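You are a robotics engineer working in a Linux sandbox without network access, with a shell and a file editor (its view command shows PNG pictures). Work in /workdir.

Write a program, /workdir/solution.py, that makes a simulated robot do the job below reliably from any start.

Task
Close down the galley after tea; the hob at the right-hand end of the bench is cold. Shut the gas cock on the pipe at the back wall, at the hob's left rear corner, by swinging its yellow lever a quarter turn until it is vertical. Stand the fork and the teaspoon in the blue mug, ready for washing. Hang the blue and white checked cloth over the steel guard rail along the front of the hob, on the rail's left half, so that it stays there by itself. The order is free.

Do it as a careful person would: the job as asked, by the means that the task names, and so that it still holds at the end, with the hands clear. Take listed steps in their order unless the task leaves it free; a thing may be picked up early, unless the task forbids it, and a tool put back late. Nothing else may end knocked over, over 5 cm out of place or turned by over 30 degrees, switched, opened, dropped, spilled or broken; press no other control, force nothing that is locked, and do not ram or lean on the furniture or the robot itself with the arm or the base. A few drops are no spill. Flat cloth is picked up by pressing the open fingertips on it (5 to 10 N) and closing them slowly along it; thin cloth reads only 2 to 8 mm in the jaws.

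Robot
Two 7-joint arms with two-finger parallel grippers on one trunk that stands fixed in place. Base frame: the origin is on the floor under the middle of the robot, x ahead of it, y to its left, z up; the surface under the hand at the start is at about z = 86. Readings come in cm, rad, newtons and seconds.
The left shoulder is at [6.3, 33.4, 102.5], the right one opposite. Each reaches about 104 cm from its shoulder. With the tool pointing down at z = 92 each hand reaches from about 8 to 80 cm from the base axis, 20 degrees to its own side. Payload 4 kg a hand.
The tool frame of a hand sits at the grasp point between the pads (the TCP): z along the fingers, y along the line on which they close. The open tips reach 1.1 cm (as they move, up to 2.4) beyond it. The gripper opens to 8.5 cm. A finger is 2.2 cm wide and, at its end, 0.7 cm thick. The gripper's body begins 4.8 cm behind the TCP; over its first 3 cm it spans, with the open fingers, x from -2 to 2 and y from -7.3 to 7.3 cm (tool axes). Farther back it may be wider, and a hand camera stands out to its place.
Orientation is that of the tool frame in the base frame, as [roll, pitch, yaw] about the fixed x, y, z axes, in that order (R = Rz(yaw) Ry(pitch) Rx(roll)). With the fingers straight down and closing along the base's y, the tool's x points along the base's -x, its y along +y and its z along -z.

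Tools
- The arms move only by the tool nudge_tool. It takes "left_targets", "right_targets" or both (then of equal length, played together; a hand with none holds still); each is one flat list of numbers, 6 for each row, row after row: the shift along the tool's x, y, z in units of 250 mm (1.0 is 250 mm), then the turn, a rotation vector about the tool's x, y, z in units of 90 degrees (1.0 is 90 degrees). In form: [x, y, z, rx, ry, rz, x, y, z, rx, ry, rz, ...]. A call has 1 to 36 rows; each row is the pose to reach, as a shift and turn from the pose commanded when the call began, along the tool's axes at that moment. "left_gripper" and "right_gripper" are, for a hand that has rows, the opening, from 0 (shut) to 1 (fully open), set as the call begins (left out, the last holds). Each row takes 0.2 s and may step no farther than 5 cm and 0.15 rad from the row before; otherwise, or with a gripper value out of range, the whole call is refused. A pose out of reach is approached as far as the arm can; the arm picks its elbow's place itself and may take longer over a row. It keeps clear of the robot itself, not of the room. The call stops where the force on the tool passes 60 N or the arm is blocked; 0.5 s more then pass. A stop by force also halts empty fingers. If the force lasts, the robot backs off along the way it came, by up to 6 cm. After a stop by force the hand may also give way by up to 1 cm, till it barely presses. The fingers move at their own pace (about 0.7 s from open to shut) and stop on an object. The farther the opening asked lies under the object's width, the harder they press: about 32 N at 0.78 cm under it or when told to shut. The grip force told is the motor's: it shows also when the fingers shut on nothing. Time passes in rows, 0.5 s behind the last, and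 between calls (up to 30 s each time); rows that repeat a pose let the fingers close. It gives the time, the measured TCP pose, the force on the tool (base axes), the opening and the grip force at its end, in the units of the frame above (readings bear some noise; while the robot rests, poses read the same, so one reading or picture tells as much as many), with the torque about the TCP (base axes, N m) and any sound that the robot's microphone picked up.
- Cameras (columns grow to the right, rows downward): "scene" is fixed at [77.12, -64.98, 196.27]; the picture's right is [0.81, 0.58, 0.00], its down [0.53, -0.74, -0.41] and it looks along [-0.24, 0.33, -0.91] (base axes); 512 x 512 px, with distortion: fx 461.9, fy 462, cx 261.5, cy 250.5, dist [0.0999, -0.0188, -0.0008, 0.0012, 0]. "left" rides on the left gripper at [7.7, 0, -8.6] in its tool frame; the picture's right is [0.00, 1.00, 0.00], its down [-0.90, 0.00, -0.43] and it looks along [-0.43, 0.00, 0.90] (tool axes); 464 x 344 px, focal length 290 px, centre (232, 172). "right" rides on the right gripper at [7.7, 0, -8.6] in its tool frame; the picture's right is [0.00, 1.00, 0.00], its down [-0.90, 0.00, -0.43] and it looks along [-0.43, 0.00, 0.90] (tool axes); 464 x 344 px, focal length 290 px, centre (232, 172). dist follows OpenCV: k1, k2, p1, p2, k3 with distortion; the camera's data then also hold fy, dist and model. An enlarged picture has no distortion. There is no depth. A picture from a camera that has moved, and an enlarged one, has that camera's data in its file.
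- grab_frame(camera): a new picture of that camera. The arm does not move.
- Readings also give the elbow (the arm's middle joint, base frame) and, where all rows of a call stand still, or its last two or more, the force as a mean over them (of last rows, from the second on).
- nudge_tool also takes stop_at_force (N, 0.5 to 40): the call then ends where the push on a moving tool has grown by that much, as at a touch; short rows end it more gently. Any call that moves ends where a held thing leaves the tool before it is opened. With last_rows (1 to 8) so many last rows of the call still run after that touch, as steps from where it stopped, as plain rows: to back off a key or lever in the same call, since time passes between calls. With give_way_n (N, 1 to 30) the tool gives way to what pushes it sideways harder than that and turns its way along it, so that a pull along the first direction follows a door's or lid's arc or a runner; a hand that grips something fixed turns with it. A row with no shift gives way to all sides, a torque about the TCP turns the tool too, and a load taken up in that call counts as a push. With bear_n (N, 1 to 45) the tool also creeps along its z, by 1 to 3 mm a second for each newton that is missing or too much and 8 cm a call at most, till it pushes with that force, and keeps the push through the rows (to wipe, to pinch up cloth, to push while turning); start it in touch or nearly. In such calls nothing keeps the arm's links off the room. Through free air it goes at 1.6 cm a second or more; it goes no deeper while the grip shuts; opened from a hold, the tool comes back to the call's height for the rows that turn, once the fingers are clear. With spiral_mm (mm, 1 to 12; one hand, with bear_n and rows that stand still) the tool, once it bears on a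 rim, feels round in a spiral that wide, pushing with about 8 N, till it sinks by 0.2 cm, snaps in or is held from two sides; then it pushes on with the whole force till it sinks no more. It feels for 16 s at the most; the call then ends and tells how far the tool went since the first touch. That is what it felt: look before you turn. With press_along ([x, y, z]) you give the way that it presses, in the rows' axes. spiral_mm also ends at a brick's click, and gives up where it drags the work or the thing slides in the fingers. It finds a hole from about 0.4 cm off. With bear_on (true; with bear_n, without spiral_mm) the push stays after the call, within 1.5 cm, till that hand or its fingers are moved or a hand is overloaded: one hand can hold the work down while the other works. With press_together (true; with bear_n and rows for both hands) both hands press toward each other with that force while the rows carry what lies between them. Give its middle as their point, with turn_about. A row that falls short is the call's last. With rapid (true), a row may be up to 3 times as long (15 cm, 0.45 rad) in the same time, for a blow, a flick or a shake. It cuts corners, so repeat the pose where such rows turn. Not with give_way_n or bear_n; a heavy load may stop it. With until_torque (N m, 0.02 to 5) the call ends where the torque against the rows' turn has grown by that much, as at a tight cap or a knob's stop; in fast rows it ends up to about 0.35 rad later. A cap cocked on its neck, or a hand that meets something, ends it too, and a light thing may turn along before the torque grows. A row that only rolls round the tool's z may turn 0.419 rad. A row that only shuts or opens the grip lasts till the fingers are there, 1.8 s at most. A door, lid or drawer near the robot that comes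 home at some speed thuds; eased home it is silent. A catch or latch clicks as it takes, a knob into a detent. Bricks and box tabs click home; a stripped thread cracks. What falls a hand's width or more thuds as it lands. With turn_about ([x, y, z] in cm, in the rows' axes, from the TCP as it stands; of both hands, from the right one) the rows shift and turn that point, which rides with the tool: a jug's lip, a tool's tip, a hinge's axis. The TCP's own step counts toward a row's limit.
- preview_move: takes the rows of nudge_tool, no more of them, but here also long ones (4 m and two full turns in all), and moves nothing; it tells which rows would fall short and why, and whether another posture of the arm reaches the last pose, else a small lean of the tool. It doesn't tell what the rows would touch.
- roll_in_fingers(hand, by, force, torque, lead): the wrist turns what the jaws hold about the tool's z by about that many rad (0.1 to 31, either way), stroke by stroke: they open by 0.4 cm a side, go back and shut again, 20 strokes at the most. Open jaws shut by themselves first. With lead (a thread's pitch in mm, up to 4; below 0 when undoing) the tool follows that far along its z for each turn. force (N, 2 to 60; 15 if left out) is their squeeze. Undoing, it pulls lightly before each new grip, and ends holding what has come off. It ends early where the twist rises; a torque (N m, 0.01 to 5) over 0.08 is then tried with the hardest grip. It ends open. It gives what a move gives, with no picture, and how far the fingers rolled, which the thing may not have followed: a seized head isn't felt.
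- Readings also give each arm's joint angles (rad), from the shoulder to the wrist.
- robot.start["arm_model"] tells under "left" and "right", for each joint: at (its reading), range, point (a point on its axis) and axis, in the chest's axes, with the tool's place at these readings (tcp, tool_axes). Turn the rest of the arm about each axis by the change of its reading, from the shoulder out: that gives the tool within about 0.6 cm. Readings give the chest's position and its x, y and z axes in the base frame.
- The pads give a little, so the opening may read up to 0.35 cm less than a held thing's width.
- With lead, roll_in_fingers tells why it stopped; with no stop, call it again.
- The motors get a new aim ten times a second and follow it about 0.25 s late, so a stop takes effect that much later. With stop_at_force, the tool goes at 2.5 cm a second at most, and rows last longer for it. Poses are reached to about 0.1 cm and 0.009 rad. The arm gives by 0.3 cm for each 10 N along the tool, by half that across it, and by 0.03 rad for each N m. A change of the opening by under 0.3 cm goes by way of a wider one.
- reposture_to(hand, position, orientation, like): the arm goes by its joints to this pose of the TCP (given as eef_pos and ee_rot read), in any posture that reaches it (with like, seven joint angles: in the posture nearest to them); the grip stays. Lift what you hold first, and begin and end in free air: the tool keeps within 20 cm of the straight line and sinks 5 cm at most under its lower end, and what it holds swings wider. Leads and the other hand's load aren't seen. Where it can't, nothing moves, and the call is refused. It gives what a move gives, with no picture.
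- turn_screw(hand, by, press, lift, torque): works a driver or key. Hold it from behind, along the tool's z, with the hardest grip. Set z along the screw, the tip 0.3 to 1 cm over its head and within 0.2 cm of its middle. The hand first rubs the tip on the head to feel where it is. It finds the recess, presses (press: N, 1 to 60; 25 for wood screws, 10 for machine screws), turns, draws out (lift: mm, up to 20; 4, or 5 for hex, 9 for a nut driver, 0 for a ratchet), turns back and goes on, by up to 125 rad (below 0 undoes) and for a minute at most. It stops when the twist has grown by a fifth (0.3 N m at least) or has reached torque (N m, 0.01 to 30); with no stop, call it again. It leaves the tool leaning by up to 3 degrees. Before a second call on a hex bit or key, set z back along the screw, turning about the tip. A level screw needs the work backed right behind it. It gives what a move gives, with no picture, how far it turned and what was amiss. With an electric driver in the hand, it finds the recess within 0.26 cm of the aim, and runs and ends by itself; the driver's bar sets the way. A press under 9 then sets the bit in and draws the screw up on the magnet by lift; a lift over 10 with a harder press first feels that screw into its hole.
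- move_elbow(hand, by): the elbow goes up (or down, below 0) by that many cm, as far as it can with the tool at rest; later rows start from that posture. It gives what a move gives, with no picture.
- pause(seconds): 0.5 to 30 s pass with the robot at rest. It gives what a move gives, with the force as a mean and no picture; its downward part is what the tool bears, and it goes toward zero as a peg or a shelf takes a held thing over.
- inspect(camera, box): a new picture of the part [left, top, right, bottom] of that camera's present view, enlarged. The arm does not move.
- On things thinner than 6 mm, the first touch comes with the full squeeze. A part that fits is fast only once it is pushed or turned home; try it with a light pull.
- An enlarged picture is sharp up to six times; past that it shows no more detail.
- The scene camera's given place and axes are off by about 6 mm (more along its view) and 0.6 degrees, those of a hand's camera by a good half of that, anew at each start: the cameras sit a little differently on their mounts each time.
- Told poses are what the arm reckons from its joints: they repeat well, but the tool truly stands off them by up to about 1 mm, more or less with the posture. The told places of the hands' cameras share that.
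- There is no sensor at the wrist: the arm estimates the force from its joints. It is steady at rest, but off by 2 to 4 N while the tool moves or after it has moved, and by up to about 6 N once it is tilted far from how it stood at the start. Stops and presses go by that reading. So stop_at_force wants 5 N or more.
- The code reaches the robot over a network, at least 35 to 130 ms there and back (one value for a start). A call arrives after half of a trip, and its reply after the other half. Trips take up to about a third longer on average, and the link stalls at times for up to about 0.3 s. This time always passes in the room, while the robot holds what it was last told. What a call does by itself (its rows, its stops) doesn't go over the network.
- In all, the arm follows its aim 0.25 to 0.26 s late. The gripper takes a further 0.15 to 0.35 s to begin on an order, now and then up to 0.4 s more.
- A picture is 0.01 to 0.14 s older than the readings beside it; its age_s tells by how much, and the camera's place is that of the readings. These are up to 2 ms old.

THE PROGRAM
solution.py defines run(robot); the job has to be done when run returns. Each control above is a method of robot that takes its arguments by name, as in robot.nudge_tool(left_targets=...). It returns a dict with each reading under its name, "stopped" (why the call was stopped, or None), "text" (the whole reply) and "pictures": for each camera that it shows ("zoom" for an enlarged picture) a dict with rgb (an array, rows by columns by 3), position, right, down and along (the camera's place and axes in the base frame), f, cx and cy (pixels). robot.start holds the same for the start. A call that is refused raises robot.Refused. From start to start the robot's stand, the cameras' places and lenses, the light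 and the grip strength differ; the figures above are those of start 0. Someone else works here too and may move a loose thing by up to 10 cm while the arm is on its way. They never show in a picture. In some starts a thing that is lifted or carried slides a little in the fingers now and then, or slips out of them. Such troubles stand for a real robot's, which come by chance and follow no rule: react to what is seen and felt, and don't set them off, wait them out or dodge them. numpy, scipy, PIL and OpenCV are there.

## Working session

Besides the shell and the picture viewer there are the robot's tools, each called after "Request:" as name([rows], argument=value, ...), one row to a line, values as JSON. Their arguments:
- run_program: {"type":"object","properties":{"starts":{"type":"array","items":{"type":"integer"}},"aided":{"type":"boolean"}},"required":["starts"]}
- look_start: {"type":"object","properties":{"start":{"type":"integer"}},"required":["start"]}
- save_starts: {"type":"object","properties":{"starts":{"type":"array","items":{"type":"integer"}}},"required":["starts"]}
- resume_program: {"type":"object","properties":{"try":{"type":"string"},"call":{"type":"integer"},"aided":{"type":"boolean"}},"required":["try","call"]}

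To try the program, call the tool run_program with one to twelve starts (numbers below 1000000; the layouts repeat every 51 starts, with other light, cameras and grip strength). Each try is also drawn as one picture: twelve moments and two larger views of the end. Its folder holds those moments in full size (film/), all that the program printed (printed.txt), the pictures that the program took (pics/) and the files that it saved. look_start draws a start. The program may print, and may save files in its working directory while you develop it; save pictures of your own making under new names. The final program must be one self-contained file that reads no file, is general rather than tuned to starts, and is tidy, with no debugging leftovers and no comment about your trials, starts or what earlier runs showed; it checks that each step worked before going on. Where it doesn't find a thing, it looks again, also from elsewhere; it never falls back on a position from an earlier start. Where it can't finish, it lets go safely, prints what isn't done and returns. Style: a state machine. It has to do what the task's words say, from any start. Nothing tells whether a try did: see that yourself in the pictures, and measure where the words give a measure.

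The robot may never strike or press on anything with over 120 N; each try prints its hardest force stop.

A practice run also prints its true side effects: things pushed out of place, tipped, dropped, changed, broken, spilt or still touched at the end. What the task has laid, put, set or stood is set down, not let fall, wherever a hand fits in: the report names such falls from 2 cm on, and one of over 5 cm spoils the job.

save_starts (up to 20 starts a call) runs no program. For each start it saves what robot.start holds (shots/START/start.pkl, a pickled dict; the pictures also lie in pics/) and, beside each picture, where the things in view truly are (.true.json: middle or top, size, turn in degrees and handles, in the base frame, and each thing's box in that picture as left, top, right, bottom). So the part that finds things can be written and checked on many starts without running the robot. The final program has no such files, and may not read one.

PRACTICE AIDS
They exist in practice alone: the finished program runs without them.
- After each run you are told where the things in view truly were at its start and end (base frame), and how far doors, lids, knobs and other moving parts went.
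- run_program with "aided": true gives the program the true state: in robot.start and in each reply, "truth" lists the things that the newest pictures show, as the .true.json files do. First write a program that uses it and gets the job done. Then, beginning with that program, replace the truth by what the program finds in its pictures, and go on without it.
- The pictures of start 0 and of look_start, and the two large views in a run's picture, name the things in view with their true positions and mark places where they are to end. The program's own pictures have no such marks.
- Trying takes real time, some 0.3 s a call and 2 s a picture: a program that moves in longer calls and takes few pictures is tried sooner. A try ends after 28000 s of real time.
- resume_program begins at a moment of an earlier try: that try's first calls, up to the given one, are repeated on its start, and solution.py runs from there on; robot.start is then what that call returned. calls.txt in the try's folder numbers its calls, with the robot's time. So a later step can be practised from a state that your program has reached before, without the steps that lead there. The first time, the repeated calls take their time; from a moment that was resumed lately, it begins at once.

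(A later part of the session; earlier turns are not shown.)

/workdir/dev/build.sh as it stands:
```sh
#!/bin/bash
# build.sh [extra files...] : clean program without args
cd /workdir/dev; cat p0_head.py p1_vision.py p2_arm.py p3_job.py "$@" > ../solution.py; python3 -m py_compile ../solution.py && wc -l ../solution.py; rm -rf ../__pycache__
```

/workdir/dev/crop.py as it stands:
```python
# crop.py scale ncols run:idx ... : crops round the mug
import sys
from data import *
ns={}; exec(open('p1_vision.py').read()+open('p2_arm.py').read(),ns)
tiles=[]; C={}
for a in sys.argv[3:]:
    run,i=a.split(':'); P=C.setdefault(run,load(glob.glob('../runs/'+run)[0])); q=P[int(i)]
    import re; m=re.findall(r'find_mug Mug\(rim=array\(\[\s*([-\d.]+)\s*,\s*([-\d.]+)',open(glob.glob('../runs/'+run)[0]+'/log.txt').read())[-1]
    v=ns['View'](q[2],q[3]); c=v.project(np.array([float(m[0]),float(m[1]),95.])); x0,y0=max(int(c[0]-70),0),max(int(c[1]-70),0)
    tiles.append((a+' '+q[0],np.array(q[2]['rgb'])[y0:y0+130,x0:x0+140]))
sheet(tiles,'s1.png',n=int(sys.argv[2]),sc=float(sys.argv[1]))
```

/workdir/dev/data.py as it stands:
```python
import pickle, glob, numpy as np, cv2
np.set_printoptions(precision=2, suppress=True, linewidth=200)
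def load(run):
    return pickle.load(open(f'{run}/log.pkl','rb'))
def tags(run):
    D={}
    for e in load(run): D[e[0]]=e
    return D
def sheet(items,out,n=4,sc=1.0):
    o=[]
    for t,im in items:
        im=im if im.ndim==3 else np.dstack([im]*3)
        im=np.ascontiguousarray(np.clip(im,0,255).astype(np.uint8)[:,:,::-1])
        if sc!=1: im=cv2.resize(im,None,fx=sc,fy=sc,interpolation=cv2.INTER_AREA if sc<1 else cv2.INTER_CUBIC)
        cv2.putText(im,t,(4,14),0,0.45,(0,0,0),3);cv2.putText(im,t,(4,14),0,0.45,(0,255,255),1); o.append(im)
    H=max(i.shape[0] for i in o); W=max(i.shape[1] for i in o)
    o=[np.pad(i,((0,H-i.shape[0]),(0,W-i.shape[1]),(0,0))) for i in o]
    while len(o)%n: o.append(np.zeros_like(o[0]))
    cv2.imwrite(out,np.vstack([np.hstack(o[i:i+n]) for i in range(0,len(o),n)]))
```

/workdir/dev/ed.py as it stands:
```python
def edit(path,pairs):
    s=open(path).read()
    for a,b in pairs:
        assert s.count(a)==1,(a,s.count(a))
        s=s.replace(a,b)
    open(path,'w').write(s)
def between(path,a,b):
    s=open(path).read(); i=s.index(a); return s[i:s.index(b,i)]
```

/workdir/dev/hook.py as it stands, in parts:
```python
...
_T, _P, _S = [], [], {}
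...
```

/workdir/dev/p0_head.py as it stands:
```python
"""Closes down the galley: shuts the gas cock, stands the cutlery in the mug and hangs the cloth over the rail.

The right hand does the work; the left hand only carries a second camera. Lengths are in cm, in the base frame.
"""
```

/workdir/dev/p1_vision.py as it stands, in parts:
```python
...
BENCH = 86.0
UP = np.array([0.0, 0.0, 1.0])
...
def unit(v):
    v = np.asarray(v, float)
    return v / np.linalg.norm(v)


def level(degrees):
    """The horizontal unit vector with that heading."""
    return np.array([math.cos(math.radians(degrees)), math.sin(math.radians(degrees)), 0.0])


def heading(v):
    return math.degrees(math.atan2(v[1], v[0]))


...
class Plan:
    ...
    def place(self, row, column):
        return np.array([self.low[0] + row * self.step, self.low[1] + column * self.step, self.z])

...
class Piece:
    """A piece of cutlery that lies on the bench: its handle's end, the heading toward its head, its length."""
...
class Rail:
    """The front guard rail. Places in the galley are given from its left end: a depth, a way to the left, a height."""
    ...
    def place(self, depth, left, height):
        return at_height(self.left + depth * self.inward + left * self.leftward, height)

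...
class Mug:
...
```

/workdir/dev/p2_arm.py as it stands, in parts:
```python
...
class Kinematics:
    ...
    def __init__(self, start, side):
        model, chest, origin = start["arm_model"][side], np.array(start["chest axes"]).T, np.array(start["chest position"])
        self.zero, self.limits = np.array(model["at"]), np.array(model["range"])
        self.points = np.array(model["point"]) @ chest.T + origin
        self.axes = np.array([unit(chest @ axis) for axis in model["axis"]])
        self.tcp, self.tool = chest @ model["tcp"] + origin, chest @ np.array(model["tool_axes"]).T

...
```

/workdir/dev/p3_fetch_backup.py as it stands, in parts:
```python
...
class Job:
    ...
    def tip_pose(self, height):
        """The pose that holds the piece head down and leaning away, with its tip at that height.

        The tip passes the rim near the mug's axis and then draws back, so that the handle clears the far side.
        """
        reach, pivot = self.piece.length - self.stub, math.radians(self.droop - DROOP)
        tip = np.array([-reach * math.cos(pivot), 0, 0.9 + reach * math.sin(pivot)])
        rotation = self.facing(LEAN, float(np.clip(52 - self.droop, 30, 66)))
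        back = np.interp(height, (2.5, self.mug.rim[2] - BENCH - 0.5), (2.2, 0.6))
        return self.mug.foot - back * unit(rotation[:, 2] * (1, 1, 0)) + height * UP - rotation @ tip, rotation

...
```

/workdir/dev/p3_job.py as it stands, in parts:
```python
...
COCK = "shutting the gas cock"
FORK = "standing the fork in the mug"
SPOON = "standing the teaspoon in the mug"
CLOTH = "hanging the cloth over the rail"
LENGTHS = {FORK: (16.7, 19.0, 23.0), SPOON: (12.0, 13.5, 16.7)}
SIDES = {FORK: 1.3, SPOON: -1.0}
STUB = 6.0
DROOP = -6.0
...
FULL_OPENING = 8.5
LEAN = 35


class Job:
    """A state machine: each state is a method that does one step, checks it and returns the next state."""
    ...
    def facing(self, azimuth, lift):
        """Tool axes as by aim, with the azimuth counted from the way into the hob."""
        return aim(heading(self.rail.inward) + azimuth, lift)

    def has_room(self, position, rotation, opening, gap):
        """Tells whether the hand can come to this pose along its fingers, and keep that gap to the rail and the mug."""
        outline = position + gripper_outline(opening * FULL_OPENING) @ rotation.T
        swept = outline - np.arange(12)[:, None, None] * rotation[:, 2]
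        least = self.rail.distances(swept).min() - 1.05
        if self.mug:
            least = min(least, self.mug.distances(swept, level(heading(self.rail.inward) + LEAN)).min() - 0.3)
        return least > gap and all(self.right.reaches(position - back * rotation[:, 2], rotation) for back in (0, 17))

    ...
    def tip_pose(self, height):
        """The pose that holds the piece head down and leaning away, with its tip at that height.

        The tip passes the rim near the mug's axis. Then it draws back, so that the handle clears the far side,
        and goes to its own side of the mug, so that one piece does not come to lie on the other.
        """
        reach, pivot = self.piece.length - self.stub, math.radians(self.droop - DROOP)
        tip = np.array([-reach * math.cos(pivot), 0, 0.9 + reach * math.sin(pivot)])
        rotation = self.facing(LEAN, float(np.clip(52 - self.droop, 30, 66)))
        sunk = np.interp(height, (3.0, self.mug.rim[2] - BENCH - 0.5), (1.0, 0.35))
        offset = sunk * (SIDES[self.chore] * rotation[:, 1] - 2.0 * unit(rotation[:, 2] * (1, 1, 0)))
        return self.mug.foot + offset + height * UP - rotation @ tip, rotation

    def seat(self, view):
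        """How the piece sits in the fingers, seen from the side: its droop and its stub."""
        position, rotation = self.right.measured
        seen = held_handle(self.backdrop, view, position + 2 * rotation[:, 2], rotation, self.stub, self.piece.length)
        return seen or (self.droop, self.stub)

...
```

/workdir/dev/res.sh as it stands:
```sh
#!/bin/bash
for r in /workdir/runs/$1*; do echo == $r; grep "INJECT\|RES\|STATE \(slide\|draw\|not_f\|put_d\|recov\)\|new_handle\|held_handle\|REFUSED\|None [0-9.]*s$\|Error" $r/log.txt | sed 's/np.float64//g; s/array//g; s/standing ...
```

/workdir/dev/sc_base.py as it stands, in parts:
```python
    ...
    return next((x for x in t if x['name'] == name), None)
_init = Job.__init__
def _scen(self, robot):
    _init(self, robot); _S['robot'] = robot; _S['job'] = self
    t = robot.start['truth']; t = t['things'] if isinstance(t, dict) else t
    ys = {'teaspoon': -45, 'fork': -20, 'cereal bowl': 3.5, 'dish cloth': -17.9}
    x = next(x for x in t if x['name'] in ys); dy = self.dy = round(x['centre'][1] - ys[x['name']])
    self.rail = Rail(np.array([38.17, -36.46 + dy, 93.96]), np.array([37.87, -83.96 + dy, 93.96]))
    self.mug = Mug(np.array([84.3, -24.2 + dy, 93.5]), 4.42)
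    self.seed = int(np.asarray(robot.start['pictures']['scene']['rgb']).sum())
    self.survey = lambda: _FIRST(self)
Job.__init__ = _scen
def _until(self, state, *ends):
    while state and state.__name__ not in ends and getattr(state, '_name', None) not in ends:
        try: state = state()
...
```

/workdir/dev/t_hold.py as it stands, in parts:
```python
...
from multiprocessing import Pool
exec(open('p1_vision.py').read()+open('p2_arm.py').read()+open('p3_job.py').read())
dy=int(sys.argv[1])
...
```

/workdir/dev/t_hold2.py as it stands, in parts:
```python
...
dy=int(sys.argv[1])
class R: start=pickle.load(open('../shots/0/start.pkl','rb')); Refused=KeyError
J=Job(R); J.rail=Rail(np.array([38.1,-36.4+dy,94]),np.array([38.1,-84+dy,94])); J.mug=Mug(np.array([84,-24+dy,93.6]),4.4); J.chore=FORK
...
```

```bash
cd /workdir/dev; python3 - <<'EOF'
import pickle
s=pickle.load(open('../shots/0/start.pkl','rb'))
keep={k:s[k] for k in ('arm_model',)}
open('sc7.py','w').write('''
# resume with the fork in hand at staging
_KEEP = '''+repr(keep)+'''
_init = Job.__init__
def _scen(self, robot):
    for k, v in _KEEP.items(): robot.start.setdefault(k, v)
    _init(self, robot); _S['job'] = self
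    dy = 5 * round((self.right.position[1] + 20.3) / 5)
    self.rail = Rail(np.array([38.17, -36.46 + dy, 93.96]), np.array([37.87, -83.96 + dy, 93.96]))
    self.mug = Mug(np.array([84.3, -24.2 + dy, 93.5]), 4.42)
    self.done = {COCK, CLOTH}; self.chore = FORK; self.piece = Piece(np.zeros(3), 0, 19.2); self.droop, self.stub = DROOP, STUB
    self.right.holding = True; self.way_back = [(self.right.position, self.right.rotation)] * 2; self.last_seen[SPOON] = self.rail.place(-7, -8, 0)
    self.survey = self.aim_piece
Job.__init__ = _scen
''')
EOF
./build.sh hook.py sc7.py
```

```text
1427 ../solution.py
```

Request:
resume_program(try="029_start31", call=110, aided=true)

```text
start 31: the program ran to its end; ended at 293 s after 54 calls; force stops 0; side effects: none; picture: runs/030_start31/film.png
truly, at the start (base frame, cm): gas cock middle [94.4, -34.8, 105.0], turned to 90.0 degrees (shut 0.0, open 90.0); fork middle [63.0, -10.0, 87.1], turned -90.0 degrees; mug blue top [84.0, -14.0, 86.4], turned -90.0 degrees; teaspoon middle [31.0, -35.0, 86.7], turned -90.0 degrees; dish cloth middle [40.0, -7.9, 86.2], its own corners [[28.4, 4.1, 86.3], [28.2, -19.6, 86.1], [51.9, -19.3, 86.1], [51.9, 3.0, 86.1]], 97% lying open; cereal bowl middle [62.0, 13.5, 89.4], turned -90.0 degrees; kitchen scale tare button middle [54.4, 31.5, 87.9], slid to -0.0 (shut 0.0, open 0.2)
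truly, at the end (base frame, cm): gas cock middle [94.4, -34.8, 105.0], turned to 90.0 degrees (shut 0.0, open 90.0); fork middle [86.8, -11.5, 93.4], turned -138.0 degrees; mug blue top [84.2, -13.8, 86.4], turned -87.0 degrees; teaspoon middle [85.2, -11.7, 94.4], turned -140.0 degrees; dish cloth middle [40.0, -7.9, 86.2], its own corners [[28.4, 4.1, 86.3], [28.2, -19.6, 86.1], [51.9, -19.3, 86.1], [51.9, 3.0, 86.1]], 97% lying open; galley light switch middle [96.4, -14.7, 122.8], turned to 0.0 degrees (shut 0.0, open 40.0); water pump switch middle [96.4, -5.3, 121.2], turned to 40.0 degrees (shut 0.0, open 40.0); cereal bowl middle [62.0, 13.5, 89.4], turned -90.0 degrees; kitchen scale middle [63.0, 37.0, 86.9], turned -90.0 degrees; enamel mug middle [84.2, -15.3, 90.0], turned -87.0 degrees; lid middle [94.0, 26.5, 107.0], turned -90.0 degrees; flask cup middle [94.0, 17.0, 109.2], turned -90.0 degrees; funnel middle [81.5, 17.0, 92.2], turned -90.0 degrees; spray bottle trigger middle [91.7, 9.4, 108.5], turned to -0.0 degrees (shut 0.0, open 20.0); measuring jug middle [43.0, 48.5, 93.2], turned -90.0 degrees; plastic cup middle [80.0, 48.5, 91.0], turned -90.0 degrees
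truly, parts that move: gas cock turns from 0 (shut) to 90 (open) degrees: 90 at the start, 90 to 90 on the way, 90 at the end; kitchen scale tare button slides from 0 (shut) to 2 (open) mm: -0 at the start, -0 to -0 on the way, -0 at the end; dial turns from 0 (shut) to 355 (open) degrees: 0 at the start, 0 to 0 on the way, 0 at the end; spray bottle trigger turns from 0 (shut) to 20 (open) degrees: -0 at the start, -0 to -0 on the way, -0 at the end; water pump switch turns from 0 (shut) to 40 (open) degrees: 40 at the start, 40 to 40 on the way, 40 at the end; galley light switch turns from 0 (shut) to 40 (open) degrees: 0 at the start, 0 to 0 on the way, 0 at the end
Done: shutting the gas cock
Done: standing the fork in the mug
Done: standing the teaspoon in the mug
Done: hanging the cloth over the rail
```

Request:
resume_program(try="029_start30", call=112, aided=true)

```text
start 30: the program ran to its end; ended at 289 s after 54 calls; force stops 0; side effects: none; picture: runs/031_start30/film.png
truly, at the start (base frame, cm): gas cock middle [94.4, -44.7, 105.0], turned to 90.0 degrees (shut 0.0, open 90.0); fork middle [63.0, -20.0, 87.1], turned -90.0 degrees; mug blue top [84.0, -24.0, 86.4], turned -90.0 degrees; teaspoon middle [31.0, -45.0, 86.7], turned -90.0 degrees; dish cloth middle [40.0, -17.9, 86.2], its own corners [[28.4, -5.9, 86.3], [28.2, -29.6, 86.1], [51.9, -29.3, 86.1], [51.9, -7.0, 86.1]], 97% lying open; cereal bowl middle [62.0, 3.5, 89.4], turned -90.0 degrees; kitchen scale tare button middle [54.4, 21.5, 87.9], slid to -0.0 (shut 0.0, open 0.2)
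truly, at the end (base frame, cm): gas cock middle [94.4, -44.7, 105.0], turned to 90.0 degrees (shut 0.0, open 90.0); fork middle [87.2, -22.1, 93.6], turned -136.0 degrees; mug blue top [84.2, -24.2, 86.4], turned -92.0 degrees; teaspoon middle [85.5, -22.5, 94.4], turned -144.0 degrees; dish cloth middle [40.0, -17.9, 86.2], its own corners [[28.4, -5.9, 86.3], [28.2, -29.6, 86.1], [51.9, -29.3, 86.1], [51.9, -7.0, 86.1]], 97% lying open; galley light switch middle [96.4, -24.7, 122.8], turned to 0.0 degrees (shut 0.0, open 40.0); kitchen scale tare button middle [54.4, 21.5, 87.9], slid to -0.0 (shut 0.0, open 0.2); water pump switch middle [96.4, -15.3, 121.2], turned to 40.0 degrees (shut 0.0, open 40.0); cereal bowl middle [62.0, 3.5, 89.4], turned -90.0 degrees; kitchen scale middle [63.0, 27.0, 86.9], turned -90.0 degrees; enamel mug middle [84.2, -25.7, 90.0], turned -92.0 degrees; lid middle [94.0, 16.5, 107.0], turned -90.0 degrees; flask cup middle [94.0, 7.0, 109.2], turned -90.0 degrees; funnel middle [81.5, 7.0, 92.2], turned -90.0 degrees; spray bottle trigger middle [91.7, -0.6, 108.5], turned to -0.0 degrees (shut 0.0, open 20.0); measuring jug middle [43.0, 38.5, 93.2], turned -90.0 degrees
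truly, parts that move: gas cock turns from 0 (shut) to 90 (open) degrees: 90 at the start, 90 to 90 on the way, 90 at the end; kitchen scale tare button slides from 0 (shut) to 2 (open) mm: -0 at the start, -0 to -0 on the way, -0 at the end; dial turns from 0 (shut) to 355 (open) degrees: 0 at the start, 0 to 0 on the way, 0 at the end; spray bottle trigger turns from 0 (shut) to 20 (open) degrees: -0 at the start, -0 to -0 on the way, -0 at the end; water pump switch turns from 0 (shut) to 40 (open) degrees: 40 at the start, 40 to 40 on the way, 40 at the end; galley light switch turns from 0 (shut) to 40 (open) degrees: 0 at the start, 0 to 0 on the way, 0 at the end
Done: shutting the gas cock
Done: standing the fork in the mug
Done: standing the teaspoon in the mug
Done: hanging the cloth over the rail
```

```bash
cd /workdir/dev; for s in 030_start31 031_start30; do awk '/STATE stand_piece/,/STATE check_piece/' ../runs/$s/log.txt | sed 's/np.float64//g; s/array//g' | cut -c1-150; grep -n "pic" ../runs/$s/log.txt | tr '\n' ' ' | sed 's/[0-9]*: *pic//g'; echo; done; python3 crop.py 2.4 4 030_start31:{2,3,4,12,13} 031_start30:{3,12,13} 2>&1 | tail -1
```

```text
STATE stand_piece t 214.1 call 5 
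   nudge r [88.79, -11.9, 102.3] o 1.01 F [1.0, 3.7, -0.9] el 128.7  
  pic 2 left
     find_mug Mug(rim=([ 84.21, -13.99,  93.5 ]), radius=(4.42)) 0.0s
     held_handle (1.0, 5.900000000000005) 0.0s
   nudge r [88.6, -12.52, 99.06] o 1.01 F [1.1, 4.8, -1.0] el 127.89 {'stop_at_force': 7} 
   nudge r [88.6, -12.46, 99.1] o 2.15 F [0.7, 4.8, -1.3] el 127.89  
   nudge r [84.71, -15.17, 102.81] o 2.15 F [2.3, 3.9, -1.3] el 132.1  
   nudge r [84.7, -15.19, 108.75] o 2.15 F [1.5, 3.2, 0.0] el 133.62  
STATE check_piece t 223.1 call 11 
STATE stand_piece t 272.6 call 41 
   nudge r [85.28, -12.3, 97.77] o 0.66 F [0.3, 3.2, 0.7] el 126.4  
  pic 11 left
     find_mug Mug(rim=([ 85.09, -14.31,  93.5 ]), radius=(4.42)) 0.0s
     held_handle (-7.0, 5.900000000000005) 0.0s
   nudge r [84.85, -12.5, 95.68] o 0.66 F [2.3, 0.5, 4.2] el 125.2 {'stop_at_force': 7} 
   nudge r [84.91, -12.5, 95.62] o 2.07 F [3.4, 3.6, -1.0] el 125.2  
   nudge r [80.51, -15.44, 97.97] o 2.07 F [1.0, 5.2, -1.0] el 128.3  
   nudge r [80.55, -15.42, 103.95] o 2.07 F [1.7, 4.0, -0.4] el 131.6  
STATE check_piece t 282.3 call 47 
 0 left  1 left  2 left  3 left  4 right  5 right  6 right  7 right  8 right  9 left  10 left  11 left  12 left  13 right 
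STATE stand_piece t 208.7 call 5 
   nudge r [88.99, -22.33, 102.64] o 1.04 F [-2.8, -2.3, 0.0] el 128.9  
  pic 2 left
     find_mug Mug(rim=([ 84.25, -24.37,  93.5 ]), radius=(4.42)) 0.0s
     held_handle (-1.0, 5.300000000000003) 0.0s
   nudge r [88.79, -22.83, 99.53] o 1.04 F [-3.4, -1.0, -0.5] el 128.11 {'stop_at_force': 7} 
   nudge r [88.79, -22.81, 99.52] o 2.13 F [-2.9, -1.1, -0.4] el 128.1  
   nudge r [84.84, -25.46, 103.2] o 2.13 F [-1.2, 0.5, -0.5] el 132.01  
   nudge r [84.94, -25.5, 109.15] o 2.13 F [-1.8, -1.6, -2.0] el 133.3  
STATE check_piece t 217.7 call 11 
STATE stand_piece t 267.0 call 41 
   nudge r [85.46, -23.0, 97.75] o 0.73 F [-1.8, -3.1, 0.7] el 125.31  
  pic 11 left
     find_mug None 0.1s
     held_handle (-4.0, 5.800000000000004) 0.0s
   nudge r [85.03, -23.02, 95.67] o 0.73 F [-0.8, 0.1, 4.0] el 123.69 {'stop_at_force': 7} 
   nudge r [85.04, -23.03, 95.68] o 2.07 F [-1.8, 0.1, 0.4] el 123.69  
   nudge r [80.58, -25.99, 98.18] o 2.07 F [-1.4, -0.8, -1.7] el 126.4  
   nudge r [80.58, -26.02, 104.17] o 2.07 F [-1.0, -2.2, -0.5] el 130.52  
STATE check_piece t 276.1 call 47 
 0 left  1 left  2 left  3 left  4 right  5 right  6 right  7 right  8 right  9 left  10 left  11 left  12 left  13 right 
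```

View /workdir/dev/s1.png

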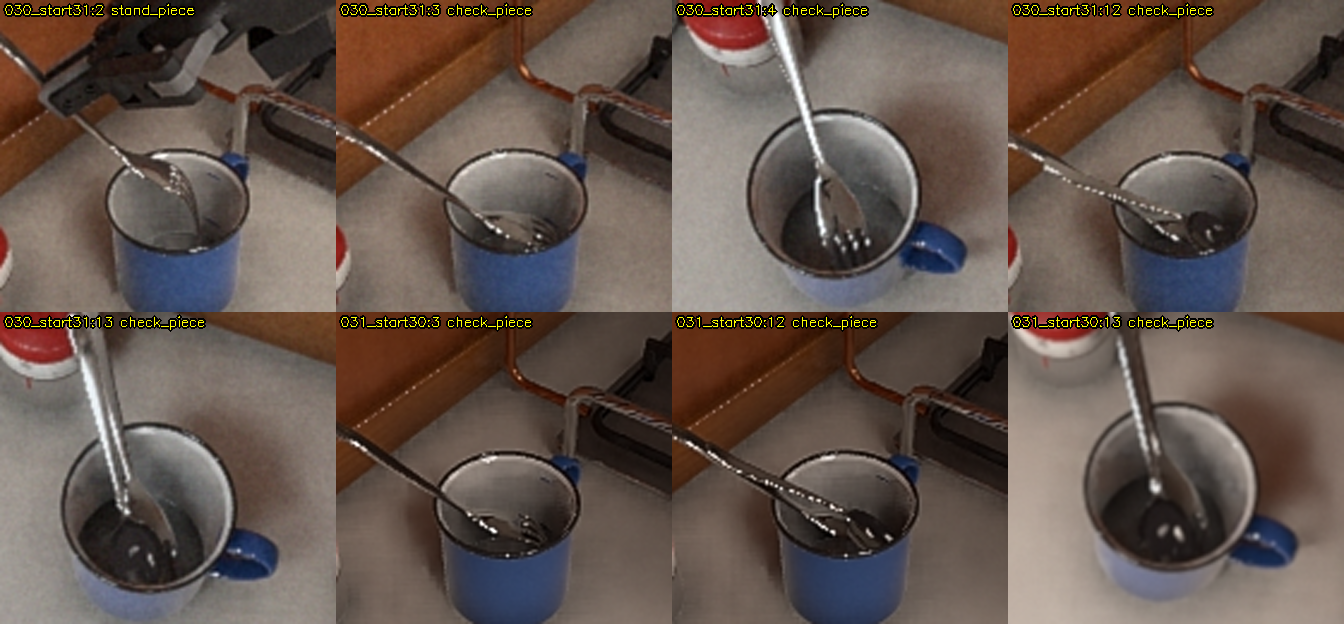

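```bash
cd /workdir/dev; python3 - <<'EOF'
from ed import *
f='p3_job.py'
edit(f,[('''SIDES = {FORK: 1.3, SPOON: -1.0}
''','''LEANS = {FORK: 78, SPOON: 32}
'''),
('''LEAN = 35
''',''),
('level(heading(self.rail.inward) + LEAN)','level(heading(self.rail.inward) + LEANS[FORK])'),
('self.facing(LEAN, ','self.facing(LEANS[self.chore], '),
('''        The tip passes the rim near the mug's axis. Then it draws back, so that the handle clears the far side,
        and goes to its own side of the mug, so that one piece does not come to lie on the other.
''','''        The tip passes the rim near the mug's axis and then draws back, so that the handle clears the far side.
        Each piece leans its own way, so that one head comes down beside the other.
'''),
(between(f,'        sunk = np.interp','    def seat(self'),'''        back = np.interp(height, (4.0, self.mug.rim[2] - BENCH - 0.5), (2.1, 0.7))
        return self.mug.foot - back * unit(rotation[:, 2] * (1, 1, 0)) + height * UP - rotation @ tip, rotation

''')])
EOF
python3 t_hold.py 5 14; ./build.sh hook.py sc7.py
```

```text
    -8       -11      -14      -17      -20      -23      -26      -29      -32     
68  hh..hh.. ....hh.. ....hh.. ....h... ........ ........ ........ .. ... . h   h   
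72  hhhhhhhh hhhhhhhh hh..hh.. hh..hh.. h...hh.. h...hh.. h...h... h. hh. . h   h   
76  hhhhhhhh hhhhhhhh hhhhhhhh hhh hhh   hh  hh   hhh hhm   hh  hh h  hh  m h   h   
80  hhhhhhhh hhhhhhhm mhhhhhhm mh  hh    e   h                     m  hh  m m   h   
84  hhhhhhhh hhhhhhmm eh hhe e ex hhx e                            e   h    e   h   
88  hhhhhhmm mhhhhmmm xxhhxxee x  xx  x    x   x                   xd  xd   x   d   
92  mmhhhhmm exhhheee xxxhxxxx x xxx xx   xx  xx  xxx xxx  xx  xx  xd  ex   x   x   
1.111976146697998
1425 ../solution.py
```

Request:
resume_program(try="029_start31", call=110, aided=true)

```text
start 31: the program ran to its end; ended at 1085 s after 487 calls; force stops 0; side effects: mug blue was pushed out of place; picture: runs/032_start31/film.png
truly, at the start (base frame, cm): gas cock middle [94.4, -34.8, 105.0], turned to 90.0 degrees (shut 0.0, open 90.0); fork middle [63.0, -10.0, 87.1], turned -90.0 degrees; mug blue top [84.0, -14.0, 86.4], turned -90.0 degrees; teaspoon middle [31.0, -35.0, 86.7], turned -90.0 degrees; dish cloth middle [40.0, -7.9, 86.2], its own corners [[28.4, 4.1, 86.3], [28.2, -19.6, 86.1], [51.9, -19.3, 86.1], [51.9, 3.0, 86.1]], 97% lying open; cereal bowl middle [62.0, 13.5, 89.4], turned -90.0 degrees; kitchen scale tare button middle [54.4, 31.5, 87.9], slid to -0.0 (shut 0.0, open 0.2)
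truly, at the end (base frame, cm): gas cock middle [94.4, -34.8, 105.0], turned to 90.0 degrees (shut 0.0, open 90.0); fork middle [56.4, -14.7, 86.9], turned -141.0 degrees; teaspoon middle [96.7, -9.8, 91.6], turned -127.0 degrees; dish cloth middle [39.9, -8.0, 86.1], its own corners [[28.4, 4.0, 86.3], [28.0, -19.6, 86.1], [51.4, -19.9, 86.1], [51.9, 3.2, 86.1]], 99% lying open; spray bottle trigger middle [91.7, 9.4, 108.5], turned to -0.0 degrees (shut 0.0, open 20.0); flask cup middle [94.0, 17.0, 109.2], turned -90.0 degrees; water pump switch middle [96.4, -5.3, 121.2], turned to 40.0 degrees (shut 0.0, open 40.0); spray bottle middle [93.0, 6.0, 99.5], turned -70.0 degrees; lid middle [94.0, 26.5, 107.0], turned -90.0 degrees; vacuum flask middle [94.0, 17.0, 98.6], turned -90.0 degrees; funnel middle [81.5, 17.0, 92.2], turned -90.0 degrees; water bottle middle [94.0, 26.5, 96.6], turned -90.0 degrees; dial middle [94.2, -3.2, 90.8], turned to 0.0 degrees (shut 0.0, open 355.0); galley light switch middle [96.4, -14.7, 122.8], turned to 0.0 degrees (shut 0.0, open 40.0); kitchen timer middle [94.2, -3.2, 87.7], turned -83.0 degrees; cereal bowl middle [62.0, 13.5, 89.4], turned -90.0 degrees
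truly, parts that move: gas cock turns from 0 (shut) to 90 (open) degrees: 90 at the start, 90 to 90 on the way, 90 at the end; kitchen scale tare button slides from 0 (shut) to 2 (open) mm: -0 at the start, -0 to -0 on the way, -0 at the end; spray bottle trigger turns from 0 (shut) to 20 (open) degrees: -0 at the start, -0 to -0 on the way, -0 at the end; water pump switch turns from 0 (shut) to 40 (open) degrees: 40 at the start, 40 to 40 on the way, 40 at the end; galley light switch turns from 0 (shut) to 40 (open) degrees: 0 at the start, 0 to 0 on the way, 0 at the end; dial turns from 0 (shut) to 355 (open) degrees: 0 at the start, 0 to 0 on the way, 0 at the end
Trouble while standing the fork in the mug: the pose is out of reach
Trouble while standing the fork in the mug: the pose is out of reach
Trouble while standing the fork in the mug: the pose is out of reach
Trouble while standing the fork in the mug: the pose is out of reach
Trouble while standing the fork in the mug: the pose is out of reach
Trouble while standing the fork in the mug: the pose is out of reach
Trouble while standing the fork in the mug: the pose is out of reach
Trouble while standing the fork in the mug: the pose is out of reach
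Trouble while standing the fork in the mug: the pose is out of reach
Trouble while standing the fork in the mug: the pose is out of reach
Trouble while standing the fork in the mug: the pose is out of reach
Trouble while standing the fork in the mug: the pose is out of reach
Trouble while standing the fork in the mug: the pose is out of reach
Trouble while standing the teaspoon in the mug: the pose is out of reach
Trouble while standing the teaspoon in the mug: the pose is out of reach
Trouble while standing the teaspoon in the mug: the pose is out of reach
Done: shutting the gas cock
Not done: standing the fork in the mug
Not done: standing the teaspoon in the mug
Done: hanging the cloth over the rail
```

Request:
resume_program(try="029_start30", call=112, aided=true)

```text
start 30: the program ran to its end; ended at 971 s after 437 calls; force stops 0; side effects: mug blue was pushed out of place; picture: runs/033_start30/film.png
truly, at the start (base frame, cm): gas cock middle [94.4, -44.7, 105.0], turned to 90.0 degrees (shut 0.0, open 90.0); fork middle [63.0, -20.0, 87.1], turned -90.0 degrees; mug blue top [84.0, -24.0, 86.4], turned -90.0 degrees; teaspoon middle [31.0, -45.0, 86.7], turned -90.0 degrees; dish cloth middle [40.0, -17.9, 86.2], its own corners [[28.4, -5.9, 86.3], [28.2, -29.6, 86.1], [51.9, -29.3, 86.1], [51.9, -7.0, 86.1]], 97% lying open; cereal bowl middle [62.0, 3.5, 89.4], turned -90.0 degrees; kitchen scale tare button middle [54.4, 21.5, 87.9], slid to -0.0 (shut 0.0, open 0.2)
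truly, at the end (base frame, cm): gas cock middle [94.4, -44.7, 105.0], turned to 90.0 degrees (shut 0.0, open 90.0); fork middle [54.0, -25.7, 86.2], turned -134.0 degrees; mug blue top [95.4, -19.6, 86.4], turned -86.0 degrees; teaspoon middle [96.4, -18.8, 91.6], turned -123.0 degrees; dish cloth middle [39.9, -18.0, 86.1], its own corners [[28.4, -5.9, 86.3], [28.0, -29.5, 86.1], [51.4, -29.9, 86.1], [51.9, -6.8, 86.1]], 99% lying open; spray bottle trigger middle [91.7, -0.6, 108.5], turned to -0.0 degrees (shut 0.0, open 20.0); flask cup middle [94.0, 7.0, 109.2], turned -90.0 degrees; water pump switch middle [96.4, -15.3, 121.2], turned to 40.0 degrees (shut 0.0, open 40.0); spray bottle middle [93.0, -4.0, 99.5], turned -70.0 degrees; vacuum flask middle [94.0, 7.0, 98.6], turned -90.0 degrees; lid middle [94.0, 16.5, 107.0], turned -90.0 degrees; funnel middle [81.5, 7.0, 92.2], turned -90.0 degrees; galley light switch middle [96.4, -24.7, 122.8], turned to 0.0 degrees (shut 0.0, open 40.0); dial middle [93.9, -12.7, 90.8], turned to 0.0 degrees (shut 0.0, open 355.0); water bottle middle [94.0, 16.5, 96.6], turned -90.0 degrees; kitchen timer middle [93.9, -12.7, 87.7], turned -84.0 degrees
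truly, parts that move: gas cock turns from 0 (shut) to 90 (open) degrees: 90 at the start, 90 to 90 on the way, 90 at the end; kitchen scale tare button slides from 0 (shut) to 2 (open) mm: -0 at the start, -0 to -0 on the way, -0 at the end; spray bottle trigger turns from 0 (shut) to 20 (open) degrees: -0 at the start, -0 to -0 on the way, -0 at the end; water pump switch turns from 0 (shut) to 40 (open) degrees: 40 at the start, 40 to 40 on the way, 40 at the end; galley light switch turns from 0 (shut) to 40 (open) degrees: 0 at the start, 0 to 0 on the way, 0 at the end; dial turns from 0 (shut) to 355 (open) degrees: 0 at the start, 0 to 0 on the way, 0 at the end
Trouble while standing the fork in the mug: the pose is out of reach
Trouble while standing the fork in the mug: the pose is out of reach
Trouble while standing the fork in the mug: the pose is out of reach
Trouble while standing the fork in the mug: the pose is out of reach
Trouble while standing the fork in the mug: the pose is out of reach
Trouble while standing the fork in the mug: the pose is out of reach
Trouble while standing the fork in the mug: the pose is out of reach
Trouble while standing the fork in the mug: the pose is out of reach
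Trouble while standing the fork in the mug: the pose is out of reach
Trouble while standing the fork in the mug: the pose is out of reach
Trouble while standing the fork in the mug: the pose is out of reach
Trouble while standing the fork in the mug: the pose is out of reach
Trouble while standing the fork in the mug: the pose is out of reach
Done: shutting the gas cock
Not done: standing the fork in the mug
Not done: standing the teaspoon in the mug
Done: hanging the cloth over the rail
```

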